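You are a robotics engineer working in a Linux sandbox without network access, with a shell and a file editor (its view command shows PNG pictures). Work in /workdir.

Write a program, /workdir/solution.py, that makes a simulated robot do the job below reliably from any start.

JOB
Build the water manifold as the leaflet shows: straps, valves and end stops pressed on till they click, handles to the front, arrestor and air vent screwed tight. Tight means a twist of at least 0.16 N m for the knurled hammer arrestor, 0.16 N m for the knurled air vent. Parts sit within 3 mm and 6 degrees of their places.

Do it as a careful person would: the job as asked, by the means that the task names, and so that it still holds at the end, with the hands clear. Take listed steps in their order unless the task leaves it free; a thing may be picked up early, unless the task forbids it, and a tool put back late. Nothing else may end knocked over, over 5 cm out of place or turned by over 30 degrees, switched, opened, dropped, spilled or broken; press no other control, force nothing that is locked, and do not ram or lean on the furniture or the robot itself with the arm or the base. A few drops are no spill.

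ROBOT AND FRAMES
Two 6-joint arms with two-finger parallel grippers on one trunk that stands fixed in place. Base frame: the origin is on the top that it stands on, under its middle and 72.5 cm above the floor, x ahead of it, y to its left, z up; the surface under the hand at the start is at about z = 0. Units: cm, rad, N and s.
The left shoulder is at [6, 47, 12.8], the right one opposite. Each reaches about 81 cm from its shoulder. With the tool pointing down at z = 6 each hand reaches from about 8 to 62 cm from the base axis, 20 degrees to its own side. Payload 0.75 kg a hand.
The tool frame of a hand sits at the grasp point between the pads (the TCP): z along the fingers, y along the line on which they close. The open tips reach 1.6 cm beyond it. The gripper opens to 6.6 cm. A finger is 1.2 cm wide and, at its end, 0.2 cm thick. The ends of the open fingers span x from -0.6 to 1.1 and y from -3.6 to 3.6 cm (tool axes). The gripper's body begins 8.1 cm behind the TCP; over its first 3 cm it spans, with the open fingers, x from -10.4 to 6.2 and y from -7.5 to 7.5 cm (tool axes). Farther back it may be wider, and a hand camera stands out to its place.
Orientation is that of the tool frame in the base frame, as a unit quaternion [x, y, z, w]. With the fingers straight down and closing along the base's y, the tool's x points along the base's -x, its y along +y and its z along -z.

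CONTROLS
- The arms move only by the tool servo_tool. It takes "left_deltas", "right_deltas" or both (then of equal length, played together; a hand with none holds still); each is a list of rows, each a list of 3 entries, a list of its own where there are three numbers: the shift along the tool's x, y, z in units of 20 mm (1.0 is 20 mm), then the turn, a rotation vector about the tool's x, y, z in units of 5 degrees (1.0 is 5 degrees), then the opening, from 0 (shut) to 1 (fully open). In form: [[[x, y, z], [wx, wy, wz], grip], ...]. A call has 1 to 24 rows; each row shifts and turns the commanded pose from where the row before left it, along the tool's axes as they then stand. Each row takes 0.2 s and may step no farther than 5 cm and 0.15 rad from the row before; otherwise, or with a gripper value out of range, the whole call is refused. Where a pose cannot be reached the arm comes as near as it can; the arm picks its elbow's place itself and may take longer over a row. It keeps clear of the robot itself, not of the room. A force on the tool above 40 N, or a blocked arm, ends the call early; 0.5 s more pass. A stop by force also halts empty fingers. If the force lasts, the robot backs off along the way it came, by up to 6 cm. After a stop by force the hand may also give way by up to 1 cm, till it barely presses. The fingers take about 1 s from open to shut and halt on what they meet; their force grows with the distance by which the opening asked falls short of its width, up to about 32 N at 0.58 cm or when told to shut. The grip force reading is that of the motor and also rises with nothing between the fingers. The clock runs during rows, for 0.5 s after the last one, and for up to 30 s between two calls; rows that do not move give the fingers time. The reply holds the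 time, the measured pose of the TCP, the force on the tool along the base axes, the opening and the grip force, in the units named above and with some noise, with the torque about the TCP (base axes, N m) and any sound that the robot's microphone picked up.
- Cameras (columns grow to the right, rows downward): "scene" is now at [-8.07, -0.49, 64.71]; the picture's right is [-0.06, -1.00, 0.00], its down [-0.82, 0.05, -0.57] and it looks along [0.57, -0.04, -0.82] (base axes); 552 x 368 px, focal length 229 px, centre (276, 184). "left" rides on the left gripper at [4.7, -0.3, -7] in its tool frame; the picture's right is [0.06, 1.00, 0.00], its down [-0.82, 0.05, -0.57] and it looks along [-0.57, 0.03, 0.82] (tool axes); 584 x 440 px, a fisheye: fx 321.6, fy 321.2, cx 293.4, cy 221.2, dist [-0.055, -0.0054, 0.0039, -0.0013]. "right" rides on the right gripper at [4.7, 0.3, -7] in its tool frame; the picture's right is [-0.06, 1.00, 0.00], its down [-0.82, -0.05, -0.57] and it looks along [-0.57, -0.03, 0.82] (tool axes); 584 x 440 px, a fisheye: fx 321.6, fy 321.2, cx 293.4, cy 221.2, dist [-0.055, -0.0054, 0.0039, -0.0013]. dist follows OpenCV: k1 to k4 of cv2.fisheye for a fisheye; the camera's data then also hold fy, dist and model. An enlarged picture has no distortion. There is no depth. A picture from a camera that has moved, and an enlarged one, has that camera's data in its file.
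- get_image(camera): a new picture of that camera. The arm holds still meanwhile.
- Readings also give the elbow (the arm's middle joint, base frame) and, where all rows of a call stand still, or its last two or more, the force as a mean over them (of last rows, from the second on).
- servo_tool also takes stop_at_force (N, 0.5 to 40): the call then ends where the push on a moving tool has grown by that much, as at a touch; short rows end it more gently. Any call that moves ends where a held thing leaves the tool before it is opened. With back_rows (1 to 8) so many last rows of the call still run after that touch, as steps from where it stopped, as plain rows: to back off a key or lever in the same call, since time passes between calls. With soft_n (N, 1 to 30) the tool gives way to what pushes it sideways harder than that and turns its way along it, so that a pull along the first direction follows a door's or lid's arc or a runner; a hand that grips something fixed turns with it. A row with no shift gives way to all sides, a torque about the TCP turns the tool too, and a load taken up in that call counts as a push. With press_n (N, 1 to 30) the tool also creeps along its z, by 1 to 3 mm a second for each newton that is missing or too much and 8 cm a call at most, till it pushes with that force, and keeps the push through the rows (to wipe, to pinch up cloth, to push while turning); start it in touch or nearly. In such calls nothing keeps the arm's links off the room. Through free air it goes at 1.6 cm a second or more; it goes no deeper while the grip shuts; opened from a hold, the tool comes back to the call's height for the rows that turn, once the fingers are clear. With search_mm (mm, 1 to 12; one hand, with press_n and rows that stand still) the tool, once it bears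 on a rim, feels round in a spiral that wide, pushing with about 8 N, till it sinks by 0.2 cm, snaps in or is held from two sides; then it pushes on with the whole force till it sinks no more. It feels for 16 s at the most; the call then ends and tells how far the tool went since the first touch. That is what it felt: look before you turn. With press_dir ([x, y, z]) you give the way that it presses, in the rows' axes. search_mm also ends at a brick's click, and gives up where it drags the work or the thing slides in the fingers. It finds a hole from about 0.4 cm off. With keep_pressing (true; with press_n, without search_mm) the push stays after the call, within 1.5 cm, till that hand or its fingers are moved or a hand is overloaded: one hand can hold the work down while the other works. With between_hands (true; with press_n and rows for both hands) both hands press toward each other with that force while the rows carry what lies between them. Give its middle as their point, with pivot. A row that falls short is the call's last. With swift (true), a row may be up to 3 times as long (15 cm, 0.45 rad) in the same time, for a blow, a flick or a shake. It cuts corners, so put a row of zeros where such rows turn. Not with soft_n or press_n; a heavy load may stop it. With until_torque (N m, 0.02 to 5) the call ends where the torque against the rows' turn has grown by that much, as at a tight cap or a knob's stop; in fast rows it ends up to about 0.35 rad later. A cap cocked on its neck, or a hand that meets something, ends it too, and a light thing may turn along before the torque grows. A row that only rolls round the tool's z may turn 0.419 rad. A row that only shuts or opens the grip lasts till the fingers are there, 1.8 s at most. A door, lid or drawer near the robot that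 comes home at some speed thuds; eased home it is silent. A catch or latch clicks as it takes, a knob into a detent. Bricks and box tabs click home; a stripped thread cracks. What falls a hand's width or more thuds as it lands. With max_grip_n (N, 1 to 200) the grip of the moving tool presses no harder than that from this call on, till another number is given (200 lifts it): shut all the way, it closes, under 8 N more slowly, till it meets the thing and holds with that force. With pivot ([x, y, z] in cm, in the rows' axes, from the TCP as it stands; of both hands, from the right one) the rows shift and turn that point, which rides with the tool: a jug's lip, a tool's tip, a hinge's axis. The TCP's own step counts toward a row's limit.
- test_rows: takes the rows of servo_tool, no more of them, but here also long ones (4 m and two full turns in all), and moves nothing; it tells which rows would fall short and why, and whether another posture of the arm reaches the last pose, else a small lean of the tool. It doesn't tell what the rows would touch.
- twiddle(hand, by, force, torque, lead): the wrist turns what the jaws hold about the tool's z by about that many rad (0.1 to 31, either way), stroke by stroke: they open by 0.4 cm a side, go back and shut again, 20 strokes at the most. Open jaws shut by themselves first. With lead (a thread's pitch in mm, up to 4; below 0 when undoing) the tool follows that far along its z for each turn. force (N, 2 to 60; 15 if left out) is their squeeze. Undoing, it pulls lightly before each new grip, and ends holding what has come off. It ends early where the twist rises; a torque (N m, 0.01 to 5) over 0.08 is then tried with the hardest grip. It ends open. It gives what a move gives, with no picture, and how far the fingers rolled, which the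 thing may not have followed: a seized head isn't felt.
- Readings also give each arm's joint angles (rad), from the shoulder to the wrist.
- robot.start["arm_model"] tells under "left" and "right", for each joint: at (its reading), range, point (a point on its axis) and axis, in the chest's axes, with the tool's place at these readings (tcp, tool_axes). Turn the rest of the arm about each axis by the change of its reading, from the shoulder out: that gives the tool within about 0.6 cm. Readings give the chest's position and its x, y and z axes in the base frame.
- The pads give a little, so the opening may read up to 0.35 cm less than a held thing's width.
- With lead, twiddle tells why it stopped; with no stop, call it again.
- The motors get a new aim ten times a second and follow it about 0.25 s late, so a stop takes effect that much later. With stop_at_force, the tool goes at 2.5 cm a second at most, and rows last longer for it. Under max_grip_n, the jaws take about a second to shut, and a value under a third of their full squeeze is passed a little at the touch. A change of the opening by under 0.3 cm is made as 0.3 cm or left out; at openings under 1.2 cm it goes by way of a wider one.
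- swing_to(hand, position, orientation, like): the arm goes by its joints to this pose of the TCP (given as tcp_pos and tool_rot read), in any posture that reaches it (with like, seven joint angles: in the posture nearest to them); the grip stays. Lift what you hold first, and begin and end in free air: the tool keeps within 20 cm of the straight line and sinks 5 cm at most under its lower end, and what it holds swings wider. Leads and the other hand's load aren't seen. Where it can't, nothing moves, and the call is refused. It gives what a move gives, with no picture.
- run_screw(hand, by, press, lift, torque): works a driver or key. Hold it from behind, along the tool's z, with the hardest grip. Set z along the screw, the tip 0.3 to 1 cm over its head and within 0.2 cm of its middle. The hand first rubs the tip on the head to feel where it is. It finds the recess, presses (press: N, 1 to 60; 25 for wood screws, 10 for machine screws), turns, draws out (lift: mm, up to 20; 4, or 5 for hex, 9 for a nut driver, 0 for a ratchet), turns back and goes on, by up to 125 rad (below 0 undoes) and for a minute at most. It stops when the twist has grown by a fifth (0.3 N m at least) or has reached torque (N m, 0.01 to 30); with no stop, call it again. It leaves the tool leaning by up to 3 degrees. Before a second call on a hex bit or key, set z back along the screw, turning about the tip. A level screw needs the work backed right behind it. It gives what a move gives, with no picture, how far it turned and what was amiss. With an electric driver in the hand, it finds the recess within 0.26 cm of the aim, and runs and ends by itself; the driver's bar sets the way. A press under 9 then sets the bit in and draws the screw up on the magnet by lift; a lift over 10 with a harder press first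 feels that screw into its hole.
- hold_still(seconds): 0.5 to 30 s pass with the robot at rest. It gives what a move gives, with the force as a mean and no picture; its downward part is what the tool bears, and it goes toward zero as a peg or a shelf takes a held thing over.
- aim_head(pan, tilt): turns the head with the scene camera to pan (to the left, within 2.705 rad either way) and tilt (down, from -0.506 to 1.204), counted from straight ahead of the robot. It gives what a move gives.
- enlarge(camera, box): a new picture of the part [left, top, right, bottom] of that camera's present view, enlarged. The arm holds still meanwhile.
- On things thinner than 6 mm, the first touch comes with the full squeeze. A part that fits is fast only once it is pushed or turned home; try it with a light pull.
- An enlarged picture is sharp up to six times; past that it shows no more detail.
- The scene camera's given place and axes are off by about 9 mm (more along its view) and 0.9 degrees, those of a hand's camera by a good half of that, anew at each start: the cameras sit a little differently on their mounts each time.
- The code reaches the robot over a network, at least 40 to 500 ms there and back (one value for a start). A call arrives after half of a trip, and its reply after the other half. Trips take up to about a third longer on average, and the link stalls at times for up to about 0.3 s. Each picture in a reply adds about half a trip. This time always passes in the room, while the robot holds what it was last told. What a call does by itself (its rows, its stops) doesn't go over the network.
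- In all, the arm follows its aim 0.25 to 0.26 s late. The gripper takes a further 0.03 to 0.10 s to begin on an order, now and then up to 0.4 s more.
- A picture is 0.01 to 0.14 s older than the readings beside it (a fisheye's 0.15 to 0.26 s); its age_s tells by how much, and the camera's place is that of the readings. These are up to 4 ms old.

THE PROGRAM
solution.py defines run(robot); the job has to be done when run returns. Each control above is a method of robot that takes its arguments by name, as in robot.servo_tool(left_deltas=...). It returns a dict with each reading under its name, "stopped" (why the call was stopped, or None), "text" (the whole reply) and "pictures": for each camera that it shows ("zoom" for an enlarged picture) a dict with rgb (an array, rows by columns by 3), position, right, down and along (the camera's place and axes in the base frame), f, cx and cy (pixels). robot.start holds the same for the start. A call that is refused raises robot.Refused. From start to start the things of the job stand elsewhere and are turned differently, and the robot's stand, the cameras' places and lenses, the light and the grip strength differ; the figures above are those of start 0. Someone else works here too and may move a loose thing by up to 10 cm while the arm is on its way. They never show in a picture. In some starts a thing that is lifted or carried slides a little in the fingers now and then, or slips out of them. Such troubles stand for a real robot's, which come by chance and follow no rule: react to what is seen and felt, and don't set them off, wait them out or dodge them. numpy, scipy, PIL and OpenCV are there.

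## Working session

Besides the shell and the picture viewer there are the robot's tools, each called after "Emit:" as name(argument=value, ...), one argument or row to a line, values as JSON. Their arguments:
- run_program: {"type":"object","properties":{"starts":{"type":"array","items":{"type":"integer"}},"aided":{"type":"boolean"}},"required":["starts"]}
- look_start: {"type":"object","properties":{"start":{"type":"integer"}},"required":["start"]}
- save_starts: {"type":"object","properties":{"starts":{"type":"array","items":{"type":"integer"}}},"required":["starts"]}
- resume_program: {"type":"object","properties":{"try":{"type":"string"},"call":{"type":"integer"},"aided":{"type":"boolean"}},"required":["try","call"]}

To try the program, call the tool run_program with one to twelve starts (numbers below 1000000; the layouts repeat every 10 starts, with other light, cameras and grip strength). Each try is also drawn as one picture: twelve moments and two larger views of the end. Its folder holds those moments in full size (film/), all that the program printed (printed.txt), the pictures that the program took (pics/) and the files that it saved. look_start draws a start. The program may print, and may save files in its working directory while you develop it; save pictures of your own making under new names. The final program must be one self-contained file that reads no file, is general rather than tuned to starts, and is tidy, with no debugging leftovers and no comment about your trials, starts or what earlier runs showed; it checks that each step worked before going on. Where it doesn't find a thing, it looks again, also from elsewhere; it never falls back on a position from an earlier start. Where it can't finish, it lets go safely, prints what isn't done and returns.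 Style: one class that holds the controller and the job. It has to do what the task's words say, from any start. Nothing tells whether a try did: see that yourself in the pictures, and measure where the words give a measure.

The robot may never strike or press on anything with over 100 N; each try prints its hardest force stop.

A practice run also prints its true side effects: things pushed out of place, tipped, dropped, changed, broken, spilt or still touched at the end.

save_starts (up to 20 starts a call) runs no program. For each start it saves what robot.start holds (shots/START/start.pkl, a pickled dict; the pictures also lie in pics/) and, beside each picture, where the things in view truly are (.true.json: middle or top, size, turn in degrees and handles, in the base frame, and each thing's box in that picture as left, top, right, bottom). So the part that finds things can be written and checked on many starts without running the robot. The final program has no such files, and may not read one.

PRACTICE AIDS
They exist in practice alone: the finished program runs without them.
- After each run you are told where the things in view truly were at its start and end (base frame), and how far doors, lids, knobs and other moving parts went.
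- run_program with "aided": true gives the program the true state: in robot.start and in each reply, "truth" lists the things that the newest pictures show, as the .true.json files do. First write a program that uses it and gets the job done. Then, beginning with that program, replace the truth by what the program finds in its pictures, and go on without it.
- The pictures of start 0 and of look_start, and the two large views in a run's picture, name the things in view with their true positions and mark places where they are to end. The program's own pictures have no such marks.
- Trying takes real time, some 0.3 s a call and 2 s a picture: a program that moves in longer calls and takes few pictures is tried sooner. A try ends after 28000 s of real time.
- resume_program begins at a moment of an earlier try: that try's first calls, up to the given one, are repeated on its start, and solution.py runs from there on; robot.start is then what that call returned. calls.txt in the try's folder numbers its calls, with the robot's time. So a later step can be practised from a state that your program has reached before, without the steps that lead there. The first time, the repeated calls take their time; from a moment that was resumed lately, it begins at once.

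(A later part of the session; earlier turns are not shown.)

Emit:
run_program(
  starts=[190,191,192,193,194,195,196,197,198,199,200,207],
)

```text
start 190: the program ran to its end; ended at 1270 s after 590 calls; force stops 0; side effects: none; picture: runs/040_start190/film.png
truly, at the start (base frame, cm): blue manifold bar middle [51.1, -7.0, 2.4], turned -90.0 degrees; blue pex pipe middle [43.0, 32.7, 4.9], turned -90.0 degrees; blue pex pipe middle [48.0, 32.7, 4.9], turned -90.0 degrees; blue pex pipe middle [53.0, 32.8, 4.9], turned -90.0 degrees; blue pex pipe middle [43.0, 27.7, 4.9], turned -90.0 degrees; red manifold bar middle [44.5, 1.5, 2.4], turned -87.0 degrees; red pex pipe middle [48.0, 27.7, 4.9], turned -90.0 degrees; red pex pipe middle [53.0, 27.8, 4.9], turned -90.0 degrees; blue shut-off valve middle [19.9, 21.1, 3.1], turned -82.0 degrees; blue shut-off valve middle [25.6, 27.8, 3.1], turned -75.0 degrees; blue shut-off valve middle [16.6, 26.7, 3.1], turned -68.0 degrees; blue shut-off valve middle [32.9, 25.1, 3.1], turned -98.0 degrees; knurled hammer arrestor middle [41.7, -25.2, 5.4], turned -74.0 degrees; red shut-off valve middle [17.1, -17.0, 3.1], turned -81.0 degrees; red shut-off valve middle [23.1, -31.4, 3.1], turned -83.0 degrees; brass end stop middle [23.3, -24.1, 1.5], turned -93.0 degrees
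truly, at the end (base frame, cm): blue manifold bar middle [36.2, 0.1, 5.4], turned -90.0 degrees; blue pex pipe middle [36.2, -5.4, 14.1], turned -105.0 degrees; blue pex pipe middle [36.2, 5.5, 14.1], turned -119.0 degrees; blue pex pipe middle [36.2, 10.9, 14.1], turned -103.0 degrees; blue pex pipe middle [36.2, 0.0, 14.1], turned -137.0 degrees; red manifold bar middle [27.8, 0.1, 5.4], turned -90.0 degrees; red pex pipe middle [27.8, 5.5, 14.1], turned -137.0 degrees; red pex pipe middle [27.8, 10.9, 14.1], turned -138.0 degrees; blue shut-off valve middle [35.5, 5.5, 8.7], turned -90.0 degrees; blue shut-off valve middle [35.5, 0.1, 8.7], turned -90.0 degrees; blue shut-off valve middle [35.6, 10.9, 8.7], turned -90.0 degrees; blue shut-off valve middle [35.5, -5.3, 8.7], turned -91.0 degrees; knurled hammer arrestor middle [36.2, -10.7, 11.0], turned -76.0 degrees; red shut-off valve middle [27.1, 5.5, 8.7], turned -89.0 degrees; red shut-off valve middle [27.1, 10.9, 8.7], turned -89.0 degrees; brass end stop middle [27.8, -5.3, 7.1], turned 178.0 degrees
The manifold is built.

start 191: the program ran to its end; ended at 3050 s after 1124 calls; force stops 0; side effects: none; picture: runs/040_start191/film.png
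truly, at the start (base frame, cm): blue manifold bar middle [44.9, 0.4, 2.4], turned -89.0 degrees; blue pex pipe middle [35.4, 25.9, 4.9], turned -86.0 degrees; blue pex pipe middle [40.4, 26.2, 4.9], turned -86.0 degrees; blue pex pipe middle [45.4, 26.6, 4.9], turned -86.0 degrees; blue pex pipe middle [35.8, 20.9, 4.9], turned -86.0 degrees; red manifold bar middle [39.7, -5.2, 2.4], turned -89.0 degrees; red pex pipe middle [40.8, 21.3, 4.9], turned -86.0 degrees; red pex pipe middle [45.8, 21.6, 4.9], turned -86.0 degrees; blue shut-off valve middle [19.3, 19.9, 3.1], turned -101.0 degrees; blue shut-off valve middle [11.7, 15.8, 3.1], turned -120.0 degrees; blue shut-off valve middle [15.3, 27.4, 1.2], turned -42.0 degrees; blue shut-off valve middle [25.6, 21.9, 3.1], turned -106.0 degrees; knurled hammer arrestor middle [43.3, -27.6, 5.4], turned -72.0 degrees; red shut-off valve middle [23.0, -28.3, 3.1], turned -67.0 degrees; red shut-off valve middle [10.9, -25.4, 3.1], turned -63.0 degrees; brass end stop middle [30.7, -28.8, 1.5], turned -61.0 degrees
truly, at the end (base frame, cm): blue manifold bar middle [31.2, -5.0, 5.4], turned -90.0 degrees; blue pex pipe middle [31.2, -5.0, 14.1], turned -105.0 degrees; blue pex pipe middle [31.2, 0.4, 14.1], turned -120.0 degrees; blue pex pipe middle [31.1, 5.9, 14.1], turned -120.0 degrees; blue pex pipe middle [31.2, -10.4, 14.1], turned 150.0 degrees; red manifold bar middle [22.8, -5.0, 5.4], turned -90.0 degrees; red pex pipe middle [22.8, 0.4, 14.1], turned -121.0 degrees; red pex pipe middle [22.8, 5.8, 14.1], turned -150.0 degrees; blue shut-off valve middle [30.5, -5.0, 8.7], turned -90.0 degrees; blue shut-off valve middle [30.5, -10.4, 8.7], turned -91.0 degrees; blue shut-off valve middle [30.5,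 0.4, 8.7], turned -90.0 degrees; blue shut-off valve middle [30.5, 5.8, 8.7], turned -89.0 degrees; knurled hammer arrestor middle [31.2, -15.8, 11.0], turned -61.0 degrees; red shut-off valve middle [22.2, 5.8, 8.7], turned -89.0 degrees; red shut-off valve middle [22.2, 0.4, 8.7], turned -91.0 degrees; brass end stop middle [22.8, -5.0, 7.1], turned -60.0 degrees
strap: the strap is not where it was thought to be
blue valve: the arm was stopped on its way
blue valve: the arm was stopped on its way
blue valve: the blue valve is not home
blue valve: the blue valve is not home
blue valve: the blue valve is not home
blue valve: the blue valve is not home
blue valve: no hand can get at the blue valve
blue valve: no hand can get at the blue valve
blue valve: no hand can get at the blue valve
blue valve: no hand can get at the blue valve
blue valve: no hand can get at the blue valve
blue valve: no hand can get at the blue valve
blue valve: no hand can get at the blue valve
blue valve: no hand can get at the blue valve
blue valve: no hand can get at the blue valve
blue valve: no hand can get at the blue valve
blue valve: no hand can get at the blue valve
blue valve: no hand can get at the blue valve
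The manifold is built.

start 192: the program ran to its end; ended at 1295 s after 594 calls; force stops 0; side effects: none; picture: runs/040_start192/film.png
truly, at the start (base frame, cm): blue manifold bar middle [43.4, -6.2, 2.4], turned -92.0 degrees; blue pex pipe middle [40.4, 27.6, 4.9], turned -95.0 degrees; blue pex pipe middle [45.4, 27.2, 4.9], turned -95.0 degrees; blue pex pipe middle [50.4, 26.7, 4.9], turned -95.0 degrees; blue pex pipe middle [40.0, 22.6, 4.9], turned -95.0 degrees; red manifold bar middle [8.6, -11.5, 2.4], turned -92.0 degrees; red pex pipe middle [44.9, 22.2, 4.9], turned -95.0 degrees; red pex pipe middle [49.9, 21.7, 4.9], turned -95.0 degrees; blue shut-off valve middle [18.4, 18.0, 3.1], turned -112.0 degrees; blue shut-off valve middle [10.6, 18.6, 1.2], turned -75.0 degrees; blue shut-off valve middle [31.4, 26.3, 3.1], turned -52.0 degrees; blue shut-off valve middle [31.3, 20.3, 3.1], turned -70.0 degrees; knurled hammer arrestor middle [45.0, -26.3, 5.4], turned -87.0 degrees; red shut-off valve middle [14.5, -24.5, 3.1], turned -62.0 degrees; red shut-off valve middle [22.6, -35.4, 3.1], turned -106.0 degrees; brass end stop middle [25.3, -28.3, 1.5], turned -86.0 degrees
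truly, at the end (base frame, cm): blue manifold bar middle [31.2, -5.0, 5.4], turned -90.0 degrees; blue pex pipe middle [31.2, -10.4, 14.1], turned -92.0 degrees; blue pex pipe middle [31.2, 0.4, 14.1], turned -119.0 degrees; blue pex pipe middle [31.2, 5.8, 14.1], turned -119.0 degrees; blue pex pipe middle [31.2, -5.0, 14.1], turned -119.0 degrees; red manifold bar middle [22.8, -4.9, 5.4], turned -90.0 degrees; red pex pipe middle [22.8, 0.5, 14.1], turned -163.0 degrees; red pex pipe middle [22.8, 5.9, 14.1], turned -153.0 degrees; blue shut-off valve middle [30.5, 0.4, 8.7], turned -90.0 degrees; blue shut-off valve middle [30.5, 5.8, 8.7], turned -90.0 degrees; blue shut-off valve middle [30.6, -10.4, 8.7], turned -92.0 degrees; blue shut-off valve middle [30.5, -5.0, 8.7], turned -90.0 degrees; knurled hammer arrestor middle [31.2, -15.8, 11.0], turned -84.0 degrees; red shut-off valve middle [22.2, 5.9, 8.7], turned -91.0 degrees; red shut-off valve middle [22.2, 0.4, 8.7], turned -89.0 degrees; brass end stop middle [22.8, -4.9, 7.1], turned -58.0 degrees
The manifold is built.

start 193: the program ran to its end; ended at 1295 s after 615 calls; force stops 0; side effects: none; picture: runs/040_start193/film.png
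truly, at the start (base frame, cm): blue manifold bar middle [45.4, -4.6, 2.4], turned -88.0 degrees; blue pex pipe middle [42.3, 26.5, 4.9], turned -88.0 degrees; blue pex pipe middle [47.3, 26.7, 4.9], turned -88.0 degrees; blue pex pipe middle [52.3, 26.8, 4.9], turned -88.0 degrees; blue pex pipe middle [42.5, 21.5, 4.9], turned -88.0 degrees; red manifold bar middle [39.7, -3.2, 2.4], turned -92.0 degrees; red pex pipe middle [47.5, 21.7, 4.9], turned -88.0 degrees; red pex pipe middle [52.5, 21.8, 4.9], turned -88.0 degrees; blue shut-off valve middle [14.1, 6.1, 3.1], turned -90.0 degrees; blue shut-off valve middle [11.3, 19.2, 1.2], turned -27.0 degrees; blue shut-off valve middle [20.6, 26.5, 3.1], turned -66.0 degrees; blue shut-off valve middle [33.0, 20.0, 3.1], turned -114.0 degrees; knurled hammer arrestor middle [34.4, -26.4, 5.4], turned -88.0 degrees; red shut-off valve middle [7.4, -22.4, 3.1], turned -65.0 degrees; red shut-off valve middle [17.9, -35.5, 3.1], turned -101.0 degrees; brass end stop middle [40.0, -28.2, 1.5], turned -78.0 degrees
truly, at the end (base frame, cm): blue manifold bar middle [31.3, -5.0, 5.4], turned -90.0 degrees; blue pex pipe middle [31.2, -10.4, 14.1], turned -91.0 degrees; blue pex pipe middle [31.2, -5.0, 14.1], turned -119.0 degrees; blue pex pipe middle [31.3, 5.8, 14.1], turned -119.0 degrees; blue pex pipe middle [31.3, 0.3, 14.1], turned -105.0 degrees; red manifold bar middle [22.8, -5.0, 5.4], turned -90.0 degrees; red pex pipe middle [22.8, 0.4, 14.1], turned -164.0 degrees; red pex pipe middle [22.7, 5.8, 14.1], turned -150.0 degrees; blue shut-off valve middle [30.6, 0.4, 8.7], turned -91.0 degrees; blue shut-off valve middle [30.6, 5.8, 8.7], turned -90.0 degrees; blue shut-off valve middle [30.6, -5.0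, 8.7], turned -90.0 degrees; blue shut-off valve middle [30.6, -10.4, 8.7], turned -92.0 degrees; knurled hammer arrestor middle [31.3, -15.8, 11.0], turned -71.0 degrees; red shut-off valve middle [22.1, 5.7, 8.7], turned -90.0 degrees; red shut-off valve middle [22.1, 0.4, 8.7], turned -90.0 degrees; brass end stop middle [22.8, -5.0, 7.1], turned -30.0 degrees
The manifold is built.

start 194: the program ran to its end; ended at 1527 s after 637 calls; force stops 0; side effects: none; picture: runs/040_start194/film.png
truly, at the start (base frame, cm): blue manifold bar middle [45.6, -8.8, 2.4], turned -90.0 degrees; blue pex pipe middle [36.7, 24.2, 4.9], turned -93.0 degrees; blue pex pipe middle [41.7, 24.0, 4.9], turned -93.0 degrees; blue pex pipe middle [46.7, 23.7, 4.9], turned -93.0 degrees; blue pex pipe middle [36.4, 19.2, 4.9], turned -93.0 degrees; red manifold bar middle [40.8, -6.1, 2.4], turned -89.0 degrees; red pex pipe middle [41.4, 19.0, 4.9], turned -93.0 degrees; red pex pipe middle [46.4, 18.7, 4.9], turned -93.0 degrees; blue shut-off valve middle [10.8, 14.7, 3.1], turned -118.0 degrees; blue shut-off valve middle [14.2, 22.3, 1.2], turned -17.0 degrees; blue shut-off valve middle [7.2, 31.1, 3.1], turned -79.0 degrees; blue shut-off valve middle [23.2, 22.2, 3.1], turned -116.0 degrees; knurled hammer arrestor middle [34.6, -28.0, 5.4], turned -74.0 degrees; red shut-off valve middle [12.0, -16.8, 3.1], turned -110.0 degrees; red shut-off valve middle [11.4, -30.7, 3.1], turned -99.0 degrees; brass end stop middle [24.4, -28.2, 1.5], turned -96.0 degrees
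truly, at the end (base frame, cm): blue manifold bar middle [31.2, -4.9, 5.4], turned -90.0 degrees; blue pex pipe middle [31.1, -10.3, 14.1], turned -91.0 degrees; blue pex pipe middle [31.2, -5.0, 14.1], turned -121.0 degrees; blue pex pipe middle [31.1, 5.9, 14.1], turned -120.0 degrees; blue pex pipe middle [31.1, 0.5, 14.1], turned -105.0 degrees; red manifold bar middle [22.8, -5.0, 5.4], turned -90.0 degrees; red pex pipe middle [22.7, 0.4, 14.1], turned -149.0 degrees; red pex pipe middle [22.7, 5.8, 14.1], turned -138.0 degrees; blue shut-off valve middle [30.5, -4.9, 8.7], turned -91.0 degrees; blue shut-off valve middle [30.5, 5.9, 8.7], turned -90.0 degrees; blue shut-off valve middle [30.5, 0.5, 8.7], turned -90.0 degrees; blue shut-off valve middle [30.5, -10.3, 8.7], turned -92.0 degrees; knurled hammer arrestor middle [31.2, -15.7, 11.0], turned -68.0 degrees; red shut-off valve middle [22.1, 5.8, 8.7], turned -90.0 degrees; red shut-off valve middle [22.1, 0.4, 8.7], turned -90.0 degrees; brass end stop middle [22.8, -5.0, 7.1], turned -76.0 degrees
The manifold is built.

start 195: the program ran to its end; ended at 1145 s after 603 calls; force stops 0; side effects: none; picture: runs/040_start195/film.png
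truly, at the start (base frame, cm): blue manifold bar middle [50.2, -4.1, 2.4], turned -90.0 degrees; blue pex pipe middle [44.0, 32.1, 4.9], turned -96.0 degrees; blue pex pipe middle [49.0, 31.6, 4.9], turned -96.0 degrees; blue pex pipe middle [53.9, 31.0, 4.9], turned -96.0 degrees; blue pex pipe middle [43.5, 27.1, 4.9], turned -96.0 degrees; red manifold bar middle [44.8, 0.3, 2.4], turned -90.0 degrees; red pex pipe middle [48.4, 26.6, 4.9], turned -96.0 degrees; red pex pipe middle [53.4, 26.1, 4.9], turned -96.0 degrees; blue shut-off valve middle [15.3, 15.9, 3.1], turned -71.0 degrees; blue shut-off valve middle [12.6, 29.6, 3.1], turned -100.0 degrees; blue shut-off valve middle [19.5, 27.1, 3.1], turned -79.0 degrees; blue shut-off valve middle [22.6, 22.0, 3.1], turned -86.0 degrees; knurled hammer arrestor middle [44.8, -23.3, 5.4], turned -95.0 degrees; red shut-off valve middle [19.3, -16.9, 3.1], turned -91.0 degrees; red shut-off valve middle [27.3, -31.1, 3.1], turned -51.0 degrees; brass end stop middle [26.1, -21.8, 1.5], turned -83.0 degrees
truly, at the end (base frame, cm): blue manifold bar middle [36.3, -0.1, 5.4], turned -90.0 degrees; blue pex pipe middle [36.2, -5.5, 14.1], turned -105.0 degrees; blue pex pipe middle [36.2, 5.3, 14.1], turned -120.0 degrees; blue pex pipe middle [36.2, 10.7, 14.1], turned -102.0 degrees; blue pex pipe middle [36.2, -0.1, 14.1], turned -136.0 degrees; red manifold bar middle [27.8, -0.1, 5.4], turned -90.0 degrees; red pex pipe middle [27.8, 5.4, 14.1], turned -135.0 degrees; red pex pipe middle [27.8, 10.8, 14.1], turned -136.0 degrees; blue shut-off valve middle [35.6, 10.7, 8.7], turned -91.0 degrees; blue shut-off valve middle [35.6, 5.3, 8.7], turned -91.0 degrees; blue shut-off valve middle [35.6, -0.1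, 8.7], turned -90.0 degrees; blue shut-off valve middle [35.6, -5.5, 8.7], turned -90.0 degrees; knurled hammer arrestor middle [36.2, -10.9, 11.0], turned -81.0 degrees; red shut-off valve middle [27.1, 5.3, 8.7], turned -90.0 degrees; red shut-off valve middle [27.2, 10.7, 8.7], turned -90.0 degrees; brass end stop middle [27.8, -5.5, 7.1], turned 125.0 degrees
The manifold is built.

start 196: the program ran to its end; ended at 1609 s after 773 calls; force stops 0; side effects: none; picture: runs/040_start196/film.png
truly, at the start (base frame, cm): blue manifold bar middle [46.8, -13.0, 2.4], turned 92.0 degrees; blue pex pipe middle [38.9, 26.8, 4.9], turned -87.0 degrees; blue pex pipe middle [43.9, 27.0, 4.9], turned -87.0 degrees; blue pex pipe middle [48.9, 27.2, 4.9], turned -87.0 degrees; blue pex pipe middle [39.1, 21.8, 4.9], turned -87.0 degrees; red manifold bar middle [40.6, -7.0, 2.4], turned -93.0 degrees; red pex pipe middle [44.1, 22.0, 4.9], turned -87.0 degrees; red pex pipe middle [49.1, 22.2, 4.9], turned -87.0 degrees; blue shut-off valve middle [20.9, 18.1, 1.2], turned -57.0 degrees; blue shut-off valve middle [13.1, 14.6, 3.1], turned -69.0 degrees; blue shut-off valve middle [7.7, 23.1, 3.1], turned -58.0 degrees; blue shut-off valve middle [30.2, 17.3, 3.1], turned -97.0 degrees; knurled hammer arrestor middle [40.6, -27.0, 5.4], turned -73.0 degrees; red shut-off valve middle [11.4, -19.1, 3.1], turned -92.0 degrees; red shut-off valve middle [18.7, -28.5, 3.1], turned -127.0 degrees; brass end stop middle [27.5, -27.6, 1.5], turned -82.0 degrees
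truly, at the end (base frame, cm): blue manifold bar middle [31.2, -4.9, 5.4], turned -90.0 degrees; blue pex pipe middle [31.2, -10.3, 14.1], turned -95.0 degrees; blue pex pipe middle [31.2, 0.5, 14.1], turned -121.0 degrees; blue pex pipe middle [31.2, 5.9, 14.1], turned -118.0 degrees; blue pex pipe middle [31.2, -5.0, 14.1], turned -104.0 degrees; red manifold bar middle [22.8, -5.0, 5.4], turned -90.0 degrees; red pex pipe middle [22.8, 0.4, 14.1], turned -119.0 degrees; red pex pipe middle [22.8, 5.8, 14.1], turned -150.0 degrees; blue shut-off valve middle [30.5, 5.9, 8.7], turned -90.0 degrees; blue shut-off valve middle [30.5, -4.9, 8.7], turned -90.0 degrees; blue shut-off valve middle [30.5, 0.5, 8.7], turned -91.0 degrees; blue shut-off valve middle [30.5, -10.3, 8.7], turned -91.0 degrees; knurled hammer arrestor middle [31.2, -15.7, 11.0], turned -43.0 degrees; red shut-off valve middle [22.2, 5.8, 8.7], turned -90.0 degrees; red shut-off valve middle [22.2, 0.4, 8.7], turned -91.0 degrees; brass end stop middle [22.8, -5.0, 7.1], turned -55.0 degrees
red bar: the red bar is not where it was thought to be
blue valve: the arm was stopped on its way
blue valve: the blue valve is not where it was thought to be
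blue valve: the arm was stopped on its way
red valve: the arm was stopped on its way
The manifold is built.

start 197: the program ran to its end; ended at 1307 s after 499 calls; force stops 1, the hardest at 47 N; side effects: none; picture: runs/040_start197/film.png
truly, at the start (base frame, cm): blue manifold bar middle [36.1, -4.3, 2.4], turned -90.0 degrees; blue pex pipe middle [24.4, 22.2, 4.9], turned -83.0 degrees; blue pex pipe middle [29.4, 22.8, 4.9], turned -83.0 degrees; blue pex pipe middle [34.4, 23.4, 4.9], turned -83.0 degrees; blue pex pipe middle [25.0, 17.2, 4.9], turned -83.0 degrees; red manifold bar middle [29.8, -3.5, 2.4], turned -87.0 degrees; red pex pipe middle [30.0, 17.8, 4.9], turned -83.0 degrees; red pex pipe middle [35.0, 18.5, 4.9], turned -83.0 degrees; blue shut-off valve middle [7.1, 18.7, 3.1], turned -81.0 degrees; blue shut-off valve middle [13.5, 26.0, 3.1], turned -122.0 degrees; blue shut-off valve middle [2.3, 26.4, 3.1], turned -86.0 degrees; blue shut-off valve middle [17.8, 16.8, 3.1], turned -91.0 degrees; knurled hammer arrestor middle [31.8, -30.2, 1.5], turned -101.0 degrees; red shut-off valve middle [0.6, -27.9, 3.1], turned -60.0 degrees; red shut-off valve middle [10.7, -29.6, 3.1], turned -77.0 degrees; brass end stop middle [20.4, -26.3, 1.5], turned -96.0 degrees
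truly, at the end (base frame, cm): blue manifold bar middle [21.1, -4.9, 5.4], turned -90.0 degrees; blue pex pipe middle [24.4, 22.2, 4.9], turned -83.0 degrees; blue pex pipe middle [29.4, 22.8, 4.9], turned -83.0 degrees; blue pex pipe middle [34.4, 23.4, 4.9], turned -83.0 degrees; blue pex pipe middle [25.0, 17.2, 4.9], turned -83.0 degrees; red manifold bar middle [12.8, -5.0, 5.4], turned -90.0 degrees; red pex pipe middle [30.0, 17.8, 4.9], turned -83.0 degrees; red pex pipe middle [35.0, 18.5, 4.9], turned -83.0 degrees; blue shut-off valve middle [7.1, 18.7, 3.1], turned -81.0 degrees; blue shut-off valve middle [13.5, 26.0, 3.1], turned -122.0 degrees; blue shut-off valve middle [2.3, 26.4, 3.1], turned -86.0 degrees; blue shut-off valve middle [17.8, 16.8, 3.1], turned -91.0 degrees; knurled hammer arrestor middle [31.8, -30.2, 1.5], turned -101.0 degrees; red shut-off valve middle [0.6, -27.9, 3.1], turned -60.0 degrees; red shut-off valve middle [10.7, -29.6, 3.1], turned -77.0 degrees; brass end stop middle [20.4, -26.3, 1.5], turned -96.0 degrees
strap: the arm was stopped on its way
strap: the strap is not where it was thought to be
strap: the strap is not where it was thought to be
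strap: the arm was stopped on its way
strap: the strap is not where it was thought to be
strap: the strap is not where it was thought to be
strap: the grip missed the strap
strap: the grip missed the strap
strap: the grip missed the strap
strap: the strap is not where it was thought to be
strap: the grip missed the strap
strap: the grip missed the strap
strap: the strap is not where it was thought to be
strap: the grip missed the strap
strap: the arm was stopped on its way
strap: the strap is not where it was thought to be
strap: the grip missed the strap
Not done: strap, vent, arrestor, blue valve, blue valve, blue valve, blue valve, red valve, red valve, end stop, end stop, blue pipe, blue pipe, blue pipe, blue pipe, red pipe, red pipe

start 198: the program ran to its end; ended at 1229 s after 604 calls; force stops 0; side effects: none; picture: runs/040_start198/film.png
truly, at the start (base frame, cm): blue manifold bar middle [46.1, -4.9, 2.4], turned -89.0 degrees; blue pex pipe middle [34.7, 25.5, 4.9], turned -90.0 degrees; blue pex pipe middle [39.7, 25.5, 4.9], turned -90.0 degrees; blue pex pipe middle [44.7, 25.5, 4.9], turned -90.0 degrees; blue pex pipe middle [34.7, 20.5, 4.9], turned -90.0 degrees; red manifold bar middle [40.2, -6.5, 2.4], turned -88.0 degrees; red pex pipe middle [39.7, 20.5, 4.9], turned -90.0 degrees; red pex pipe middle [44.7, 20.5, 4.9], turned -90.0 degrees; blue shut-off valve middle [9.4, 7.5, 1.2], turned -90.0 degrees; blue shut-off valve middle [18.3, 25.0, 3.1], turned -56.0 degrees; blue shut-off valve middle [27.8, 25.8, 3.1], turned -106.0 degrees; blue shut-off valve middle [24.6, 17.6, 3.1], turned -104.0 degrees; knurled hammer arrestor middle [38.0, -27.3, 5.4], turned -95.0 degrees; red shut-off valve middle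 [11.6, -17.0, 3.1], turned -105.0 degrees; red shut-off valve middle [17.1, -31.5, 3.1], turned -75.0 degrees; brass end stop middle [22.7, -27.7, 1.5], turned -95.0 degrees
truly, at the end (base frame, cm): blue manifold bar middle [31.2, -4.9, 5.4], turned -90.0 degrees; blue pex pipe middle [31.2, -4.9, 14.1], turned -106.0 degrees; blue pex pipe middle [31.2, 0.4, 14.1], turned -120.0 degrees; blue pex pipe middle [31.2, 5.9, 14.1], turned -117.0 degrees; blue pex pipe middle [31.2, -10.4, 14.1], turned 150.0 degrees; red manifold bar middle [22.8, -5.0, 5.4], turned -90.0 degrees; red pex pipe middle [22.8, 0.4, 14.1], turned -119.0 degrees; red pex pipe middle [22.8, 5.8, 14.1], turned -135.0 degrees; blue shut-off valve middle [30.6, 5.9, 8.7], turned -90.0 degrees; blue shut-off valve middle [30.6, 0.5, 8.7], turned -90.0 degrees; blue shut-off valve middle [30.5, -10.3, 8.7], turned -92.0 degrees; blue shut-off valve middle [30.5, -4.9, 8.7], turned -90.0 degrees; knurled hammer arrestor middle [31.2, -15.7, 11.0], turned -69.0 degrees; red shut-off valve middle [22.1, 0.4, 8.7], turned -90.0 degrees; red shut-off valve middle [22.1, 5.8, 8.7], turned -90.0 degrees; brass end stop middle [22.8, -10.4, 7.1], turned -62.0 degrees
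The manifold is built.

start 199: the program ran to its end; ended at 1710 s after 789 calls; force stops 0; side effects: none; picture: runs/040_start199/film.png
truly, at the start (base frame, cm): blue manifold bar middle [35.6, -8.1, 2.4], turned -88.0 degrees; blue pex pipe middle [24.6, 25.3, 4.9], turned -93.0 degrees; blue pex pipe middle [29.6, 25.0, 4.9], turned -93.0 degrees; blue pex pipe middle [34.6, 24.7, 4.9], turned -93.0 degrees; blue pex pipe middle [24.3, 20.3, 4.9], turned -93.0 degrees; red manifold bar middle [29.1, -4.7, 2.4], turned -89.0 degrees; red pex pipe middle [29.3, 20.0, 4.9], turned -93.0 degrees; red pex pipe middle [34.3, 19.7, 4.9], turned -93.0 degrees; blue shut-off valve middle [8.4, 19.7, 3.1], turned -90.0 degrees; blue shut-off valve middle [-0.7, 12.9, 3.1], turned -108.0 degrees; blue shut-off valve middle [7.7, 31.1, 1.2], turned -132.0 degrees; blue shut-off valve middle [16.3, 18.8, 3.1], turned -84.0 degrees; knurled hammer arrestor middle [25.9, -26.7, 5.4], turned -85.0 degrees; red shut-off valve middle [7.1, -29.3, 3.1], turned -88.0 degrees; red shut-off valve middle [-2.9, -22.2, 3.1], turned -71.0 degrees; brass end stop middle [18.9, -28.6, 1.5], turned -98.0 degrees
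truly, at the end (base frame, cm): blue manifold bar middle [21.2, -5.1, 5.4], turned -90.0 degrees; blue pex pipe middle [21.2, -5.0, 14.1], turned -165.0 degrees; blue pex pipe middle [21.2, 0.3, 14.1], turned -134.0 degrees; blue pex pipe middle [21.2, -10.5, 14.1], turned -89.0 degrees; blue pex pipe middle [21.2, 5.7, 14.1], turned -105.0 degrees; red manifold bar middle [12.8, -5.0, 5.4], turned -90.0 degrees; red pex pipe middle [12.8, 0.4, 14.1], turned 179.0 degrees; red pex pipe middle [12.8, 5.8, 14.1], turned 148.0 degrees; blue shut-off valve middle [20.6, -5.0, 8.7], turned -90.0 degrees; blue shut-off valve middle [20.6, 0.3, 8.7], turned -90.0 degrees; blue shut-off valve middle [20.6, 5.7, 8.7], turned -89.0 degrees; blue shut-off valve middle [20.6, -10.5, 8.7], turned -90.0 degrees; knurled hammer arrestor middle [21.2, -15.9, 11.0], turned -87.0 degrees; red shut-off valve middle [12.1, 5.8, 8.7], turned -92.0 degrees; red shut-off valve middle [12.1, 0.4, 8.7], turned -91.0 degrees; brass end stop middle [12.8, -5.0, 7.1], turned -111.0 degrees
blue valve: the blue valve is not where it was thought to be
The manifold is built.

start 200: the program ran to its end; ended at 1319 s after 622 calls; force stops 0; side effects: none; picture: runs/040_start200/film.png
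truly, at the start (base frame, cm): blue manifold bar middle [51.1, -7.0, 2.4], turned -90.0 degrees; blue pex pipe middle [43.0, 32.7, 4.9], turned -90.0 degrees; blue pex pipe middle [48.0, 32.8, 4.9], turned -90.0 degrees; blue pex pipe middle [53.0, 32.8, 4.9], turned -90.0 degrees; blue pex pipe middle [43.0, 27.7, 4.9], turned -90.0 degrees; red manifold bar middle [44.5, 1.5, 2.4], turned -87.0 degrees; red pex pipe middle [48.0, 27.8, 4.9], turned -90.0 degrees; red pex pipe middle [53.0, 27.8, 4.9], turned -90.0 degrees; blue shut-off valve middle [19.9, 21.1, 3.1], turned -82.0 degrees; blue shut-off valve middle [25.5, 27.8, 3.1], turned -75.0 degrees; blue shut-off valve middle [16.6, 26.7, 3.1], turned -68.0 degrees; blue shut-off valve middle [32.9, 25.1, 3.1], turned -98.0 degrees; knurled hammer arrestor middle [41.7, -25.1, 5.4], turned -74.0 degrees; red shut-off valve middle [17.1, -17.0, 3.1], turned -81.0 degrees; red shut-off valve middle [23.1, -31.4, 3.1], turned -83.0 degrees; brass end stop middle [23.3, -24.1, 1.5], turned -93.0 degrees
truly, at the end (base frame, cm): blue manifold bar middle [36.2, 0.1, 5.4], turned -90.0 degrees; blue pex pipe middle [36.2, -5.3, 14.1], turned -106.0 degrees; blue pex pipe middle [36.2, 5.5, 14.1], turned -119.0 degrees; blue pex pipe middle [36.2, 10.8, 14.1], turned -105.0 degrees; blue pex pipe middle [36.2, 0.1, 14.1], turned -136.0 degrees; red manifold bar middle [27.8, 0.0, 5.4], turned -90.0 degrees; red pex pipe middle [27.8, 5.4, 14.1], turned -135.0 degrees; red pex pipe middle [27.8, 10.8, 14.1], turned -136.0 degrees; blue shut-off valve middle [35.5, 5.5, 8.7], turned -91.0 degrees; blue shut-off valve middle [35.5, 0.1, 8.7], turned -90.0 degrees; blue shut-off valve middle [35.5, 10.9, 8.7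], turned -91.0 degrees; blue shut-off valve middle [35.5, -5.3, 8.7], turned -91.0 degrees; knurled hammer arrestor middle [36.2, -10.7, 11.0], turned -74.0 degrees; red shut-off valve middle [27.1, 5.4, 8.7], turned -90.0 degrees; red shut-off valve middle [27.1, 10.8, 8.7], turned -90.0 degrees; brass end stop middle [27.8, -5.4, 7.1], turned 169.0 degrees
blue valve: the arm was stopped on its way
end stop: the arm was stopped on its way
The manifold is built.

start 207: the program ran to its end; ended at 1499 s after 676 calls; force stops 0; side effects: none; picture: runs/040_start207/film.png
truly, at the start (base frame, cm): blue manifold bar middle [36.1, -4.3, 2.4], turned -90.0 degrees; blue pex pipe middle [24.4, 22.2, 4.9], turned -83.0 degrees; blue pex pipe middle [29.4, 22.8, 4.9], turned -83.0 degrees; blue pex pipe middle [34.4, 23.4, 4.9], turned -83.0 degrees; blue pex pipe middle [25.0, 17.2, 4.9], turned -83.0 degrees; red manifold bar middle [29.8, -3.5, 2.4], turned -87.0 degrees; red pex pipe middle [30.0, 17.8, 4.9], turned -83.0 degrees; red pex pipe middle [35.0, 18.5, 4.9], turned -83.0 degrees; blue shut-off valve middle [7.1, 18.7, 3.1], turned -81.0 degrees; blue shut-off valve middle [13.5, 26.0, 3.1], turned -122.0 degrees; blue shut-off valve middle [2.3, 26.4, 3.1], turned -86.0 degrees; blue shut-off valve middle [17.8, 16.8, 3.1], turned -91.0 degrees; knurled hammer arrestor middle [31.8, -30.2, 1.5], turned -101.0 degrees; red shut-off valve middle [0.6, -27.9, 3.1], turned -60.0 degrees; red shut-off valve middle [10.7, -29.6, 3.1], turned -77.0 degrees; brass end stop middle [20.4, -26.3, 1.5], turned -96.0 degrees
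truly, at the end (base frame, cm): blue manifold bar middle [21.2, -4.9, 5.4], turned -90.0 degrees; blue pex pipe middle [21.2, -10.3, 14.1], turned -164.0 degrees; blue pex pipe middle [21.2, 0.5, 14.1], turned -157.0 degrees; blue pex pipe middle [21.2, 5.9, 14.1], turned -121.0 degrees; blue pex pipe middle [21.2, -4.9, 14.1], turned -119.0 degrees; red manifold bar middle [12.7, -4.9, 5.4], turned -90.0 degrees; red pex pipe middle [12.7, 0.5, 14.1], turned -176.0 degrees; red pex pipe middle [12.7, 5.9, 14.1], turned 167.0 degrees; blue shut-off valve middle [20.5, 0.5, 8.7], turned -90.0 degrees; blue shut-off valve middle [20.5, -4.9, 8.7], turned -91.0 degrees; blue shut-off valve middle [20.5, 5.9, 8.7], turned -91.0 degrees; blue shut-off valve middle [20.5, -10.3, 8.7], turned -90.0 degrees; knurled hammer arrestor middle [21.2, -15.7, 11.0], turned 105.0 degrees; red shut-off valve middle [12.1, 0.5, 8.7], turned -87.0 degrees; red shut-off valve middle [12.0, 5.9, 8.7], turned -88.0 degrees; brass end stop middle [12.7, -4.9, 7.1], turned -50.0 degrees
red bar: the red bar did not go on
vent: the arm was stopped on its way
The manifold is built.
```

```bash
cd /workdir && cp -r src src_bak_040 && cut -c1-260 runs/040_start197/log.txt | head -150
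```

```text
[10 11s]   found board [16.53 -5.33 3.35] up 1.0 yaw -90
[10 11s]   found blue bar [36.03 -4.59 2.36] up 1.0 yaw -90
[10 11s]   found red bar [29.75 -3.77 2.36] up 1.0 yaw -87
[10 11s]   found rack [29.70 20.00 1.48] up 1.0 yaw 97
[10 11s]   found red pipe [35.23 18.24 4.90] up 1.0 yaw 97
[10 11s]   found blue pipe [34.63 23.21 4.90] up 1.0 yaw 97
[10 11s]   found blue pipe [24.70 22.00 4.90] up 1.0 yaw 97
[10 11s]   found blue pipe [29.67 22.60 4.90] up 1.0 yaw 97
[10 11s]   found red pipe [30.27 17.64 4.90] up 1.0 yaw 97
[10 11s]   found blue pipe [25.31 17.03 4.90] up 1.0 yaw 97
[10 11s]   found leaflet [49.53 -4.50 13.05] up 1.0 yaw -86
[10 11s]   found strap [28.44 -46.20 0.69] up 1.0 yaw 9
[10 11s]   found strap [32.18 29.44 0.69] up 1.0 yaw 4
[10 11s]   found arrestor [32.45 -30.47 1.48] up -0.0 yaw 79
[10 11s]   found red valve [1.13 -27.89 3.10] up 1.0 yaw -60
[10 11s]   found red valve [11.26 -29.71 3.10] up 1.0 yaw -75
[10 11s]   found blue valve [2.96 26.22 3.10] up 1.0 yaw -86
[10 11s]   found blue valve [14.14 25.83 3.10] up 1.0 yaw -124
[10 11s]   found blue valve [18.47 16.69 3.10] up 1.0 yaw -90
[10 11s]   found end stop [21.85 -36.67 1.48] up 1.0 yaw 0
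[10 11s]   found blue valve [7.80 18.55 3.10] up 1.0 yaw -80
[10 11s]   found end stop [20.91 -26.37 1.48] up 1.0 yaw 0
[10 11s]   found vent [31.82 -39.58 3.58] up 1.0 yaw 0
[10 11s] SURVEY 38s missing [] poor 
[19 63s] INSPECT [28.24 -46.36 0.68] right 1
[21 67s] INSPECT [3.02 26.13 3.10] left 1
[25 79s] FILL 1 blue bar
[25 79s] PICK blue bar [36.73 -4.83 2.37] right cost 0.12 tilt -0 h (0, 0, 2.1) w 2.56 gap 1.8 hid 0  to [21.78 -5.37 3.00]
[29 93s]   look blue_bar 315/0.70  | poor 
[31 97s]   look blue_bar 330/0.54  | poor 
[36 104s]   settled 5 [-0.04 -0.01 -0.03 -0.22 0.01 0.14]
[39 108s]   look  load 330/0.56  | poor 
[39 108s]   in hand [-0.02 0.01 -0.11 0.11 -0.04 0.19] w 2.56 grip 32.7
[41 113s]   look board 150/0.79 load 315/0.56  | poor 
[43 117s]   look board 130/0.76 load 314/0.58 slid [0.02 0.00 -0.65 0.03 -0.48 0.04] | poor red_bar:98/0.49
[44 120s]   settled 1 [-0.01 -0.12 -0.12 -0.17 0.09 0.00]
[49 127s]   press 5  went [-0.07 0.02 -0.52 -0.17 0.24 0.17] over 0.0 F [0.6, 0.9, 1.6] w 2.56
[51 130s]   push 5 went [-0.02 0.00 -0.02 0.03 0.10 -0.06] F [-0.5, -2.8, 6.5] T [0.04, -0.16, 0.0] w 2.56 q [1.18 0.38 1.61 0.17 1.12 -0.36]
[55 135s]   look board 564/0.75  | poor 
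[55 135s] DONE blue bar misfit 0.07 [-0.04 -0.04 0.02 -0.00 -0.10 0.01] 310/0.75
[55 135s] FILL 2 red bar
[55 135s] PICK red bar [30.33 -4.00 2.36] right cost 3.02 tilt 20 h (0, 0, 3.9) w 1.54 gap 1.8 hid 1  to [13.32 -5.34 2.97]
[57 142s]   look red_bar 316/0.71  | poor 
[59 146s]   look red_bar 270/0.73  | poor 
[62 151s]   settled 3 [0.05 0.10 0.00 0.40 -0.13 0.03]
[65 155s]   look  load 270/0.66  | poor 
[65 155s]   in hand [0.02 -0.00 0.01 0.14 0.16 0.11] w 1.52 grip 33.0
[67 160s]   look board 22/0.40 load 265/0.65  | poor 
[69 163s]   look board 4/1.00 load 263/0.67  | poor 
[70 165s]   settled 1 [0.00 0.01 0.02 0.15 0.01 -0.07]
[75 172s]   press 5  went [0.01 0.10 -0.37 0.12 0.02 -0.01] over 0.03 F [0.6, -0.8, 3.6] w 1.52
[77 176s]   push 5 went [-0.01 0.01 -0.02 0.04 -0.01 -0.02] F [0.2, -0.4, 4.1] T [-0.07, -0.02, 0.06] w 1.52 q [1.21 0.29 1.71 0.53 1.15 -1.79]
[81 180s]   look board 441/0.72  | poor 
[81 180s] DONE red bar misfit 0.08 [0.05 0.03 0.03 -0.11 -0.11 -0.10] 292/0.77
[81 180s] FILL 3 strap
[81 180s] PICK strap [27.95 -46.57 0.68] right cost 0.96 tilt 10 h (0, 0, 1.5) w 2.38 gap 1.8 hid 0  to [17.35 -20.24 5.56]
[84 189s]   look strap 130/0.61  | poor arrestor:16/0.37
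[86 193s]   look strap 159/0.67  | poor 
[88 196s]   settled 2 [0.07 0.05 0.11 -0.09 -0.39 0.07]
[91 200s]   look  load 151/0.72  | poor arrestor:13/0.35
[91 200s]   in hand [0.25 0.00 0.16 -0.18 -0.42 0.05] w 2.28 grip 32.8
[92 204s]   > servo_tool stopped in row 7 (right hand): the held thing left the tool; the commanded pose is now the measured one heard: thud thud
[93 204s] SETBACK the arm was stopped on its way
[93 204s]   forget strap [28.01 -43.55 12.40] 151/0.72
[101 210s]   found strap [28.35 -45.40 0.69] up 1.0 yaw 33
[101 210s] SURVEY 6s missing [] poor 
[101 210s]   forget strap [28.36 -45.40 0.68] 47/0.75
[101 210s] INSPECT [28.36 -45.40 0.68] right 3
[109 240s]   found strap [27.79 -44.73 0.35] up 1.0 yaw 33
[109 240s]   around 6s missing []
[109 240s] FILL 3 strap
[109 240s] PICK strap [32.28 29.09 0.69] left cost 1.36 tilt 10 h (0, 0, 1.5) w 2.38 gap 1.8 hid 0  to [35.00 3.00 0.00]
[113 262s]   look strap 126/0.62  | poor 
[115 265s]   look strap 159/0.74  | poor rack:35/0.37
[116 267s]   settled 1 [-0.00 0.04 -0.02 0.18 0.11 -0.15]
[119 271s]   look  load 141/0.84  | poor rack:46/0.40
[119 271s]   in hand [0.01 -0.01 0.01 0.29 0.06 -0.08] w 2.28 grip 33.0
[119 271s] PUT DOWN strap
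[121 278s]   look  load 139/0.85  | poor 
[123 281s]   look  load 141/0.83  | poor 
[125 284s]   settled 2 [-0.05 -0.05 0.08 0.14 0.30 0.20]
[127 287s]   press 3  went [0.05 -0.09 -0.47 -0.33 -0.24 0.02] over -5.63 F [-0.2, 0.3, 7.6] w 2.28
[131 292s]   look strap 126/0.64  | poor 
[131 292s] PICK strap [35.23 2.70 0.69] right cost 0.98 tilt 10 h (0, 0, 1.5) w 2.38 gap 1.8 hid 0  to [17.29 -20.21 5.61]
[134 304s]   look strap 129/0.68  | poor 
[136 307s]   look strap 158/0.67  | poor 
[137 309s]   settled 1 [0.07 0.08 -0.00 0.04 -0.09 -0.18]
[140 313s]   look  load 150/0.74  | poor 
[140 313s]   in hand [-0.38 -0.01 0.01 0.31 -0.15 0.03] w 2.28 grip 32.6
[142 319s]   look board 160/0.78 load 153/0.73  | poor 
[144 322s]   look board 150/0.77 load 132/0.73  | poor 
[145 325s]   settled 1 [-0.03 0.08 -0.05 0.17 -0.09 -0.03]
[147 329s]   press 10  went [-0.00 0.01 -0.01 0.09 -0.04 0.17] over 1.31 F [-1.4, -2.3, 8.7] w 2.28
[151 333s]   look board 162/0.78 load 152/0.73  | poor 
[153 337s]   look board 147/0.77 load 128/0.76  | poor 
[157 344s]   settled 4 [0.01 0.03 0.09 -0.05 -0.00 0.03]
[159 352s]   > servo_tool stopped in row 8 (right hand): it sank and bears again, or is held from two sides; the commanded pose is now the measured one the right tool went since the first touch: [0.17, 0.01, -1.2] 
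[160 353s]   press 10 {'search_mm': 4} went [0.17 -0.01 -1.42 -0.53 0.32 0.25] over 0.16 F [0.7, 0.4, 3.5] w 2.28
[162 356s]   > servo_tool  heard: snap snap
[162 356s]   push 22 went [-0.00 -0.07 -0.16 -0.02 0.04 0.29] F [-1.2, 0.0, 21.5] T [0.08, -0.12, 0.08] w 2.28 q [1.04 -0.07 2.17 0.34 1.11 -2.16]
[166 361s]   look board 370/0.77  | poor 
[166 361s] DONE strap misfit 0.09 [-0.03 0.03 0.06 0.10 -0.03 0.08] 123/0.82
[166 361s] FILL 4 strap
[166 361s] PICK strap [27.83 -44.79 0.58] right cost 2.22 tilt -0 h (0, 0, 1.5) w 2.38 gap 1.8 hid 0  to [32.00 -12.00 0.00]
[170 379s]   forget strap [27.83 -44.79 0.58] 0/0.00
[170 379s]   failed look [0.39]
[170 379s]   look strap 0/1.00  | poor 
[170 379s]   forget strap [27.83 -44.79 0.58] 0/0.00
[170 379s] SETBACK the strap is not where it was thought to be
[178 388s] SURVEY 4s missing ['strap'] poor 
[178 388s] INSPECT [27.83 -44.79 0.00] right 3
[186 416s]   found strap [27.83 -44.70 0.41] up 1.0 yaw 32
[186 416s]   around 4s missing []
[186 416s] FILL 4 strap
[186 416s] PICK strap [27.83 -44.70 0.41] right cost 3.62 tilt -0 h (0, 0, 1.5) w 2.38 gap 0.9 hid 0  to [32.00 -12.00 0.00]
[188 430s]   forget strap [27.83 -44.70 0.41] 0/0.00
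[188 430s]   failed look [0.32]
[188 430s]   look strap 0/1.00  | poor vent:51/0.49
[188 430s]   forget strap [27.83 -44.70 0.41] 0/0.00
[188 430s] SETBACK the strap is not where it was thought to be
[195 435s] SURVEY 5s missing ['strap'] poor 
[195 435s] INSPECT [27.83 -44.70 0.00] right 3
[203 464s]   found strap [27.85 -44.70 0.40] up 1.0 yaw 32
[203 464s]   around 5s missing []
[203 464s] FILL 4 strap
[203 464s] PICK vent [31.28 -39.96 3.58] right cost 0.05 tilt 20 h (0, 0, 4.6) w 3.56 gap 1.8 hid 0  to [50.00 -36.00 0.00]
[205 492s]   look vent 125/0.71  | poor strap:87/0.42
[207 495s]   look vent 200/0.58  | poor arrestor:39/0.46 strap:74/0.40
[208 497s]   settled 1 [-0.04 -0.06 0.05 0.11 0.06 -0.74]
[210 501s]   > servo_tool stopped in row 6 (right hand): the held thing left the tool; the commanded pose is now the measured one  
[211 502s] SETBACK the arm was stopped on its way
[211 502s]   forget vent [31.57 -39.87 7.86] 200/0.58
[219 508s] SURVEY 4s missing ['vent'] poor strap:55/0.49
[219 508s] FILL 4 strap
[219 508s] PICK strap [28.04 -44.70 1.37] right cost 1.06 tilt 20 h (0, 0, 1.5) w 2.38 gap 1.8 hid 0  to [32.00 -12.00 0.00]
[221 521s]   forget strap [28.04 -44.70 1.37] 55/0.49
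[221 521s]   failed look [0.38]
[221 521s]   look strap 0/1.00  | poor 
[221 521s]   forget strap [28.04 -44.70 1.37] 55/0.49
[221 521s] SETBACK the strap is not where it was thought to be
[228 526s]   found vent [32.20 -41.53 3.58] up 1.0 yaw 0
[228 526s] SURVEY 5s missing ['strap'] poor 
[228 526s]   forget vent [32.19 -41.53 3.58] 41/0.76
[228 526s] INSPECT [32.19 -41.53 3.58] right 3
[236 556s]   found strap [28.18 -45.67 0.42] up 1.0 yaw 24
[236 556s]   found vent [32.12 -41.51 3.57] up 1.0 yaw 36
[236 556s]   around 13s missing []
[236 556s] FILL 4 strap
[236 556s] PICK strap [28.18 -45.67 0.42] right cost 4.44 tilt -0 h (0, 0, 1.5) w 2.38 gap 0.9 hid 0  to [32.00 -12.00 0.00]
[238 577s]   forget strap [28.18 -45.67 0.42] 0/0.00
```

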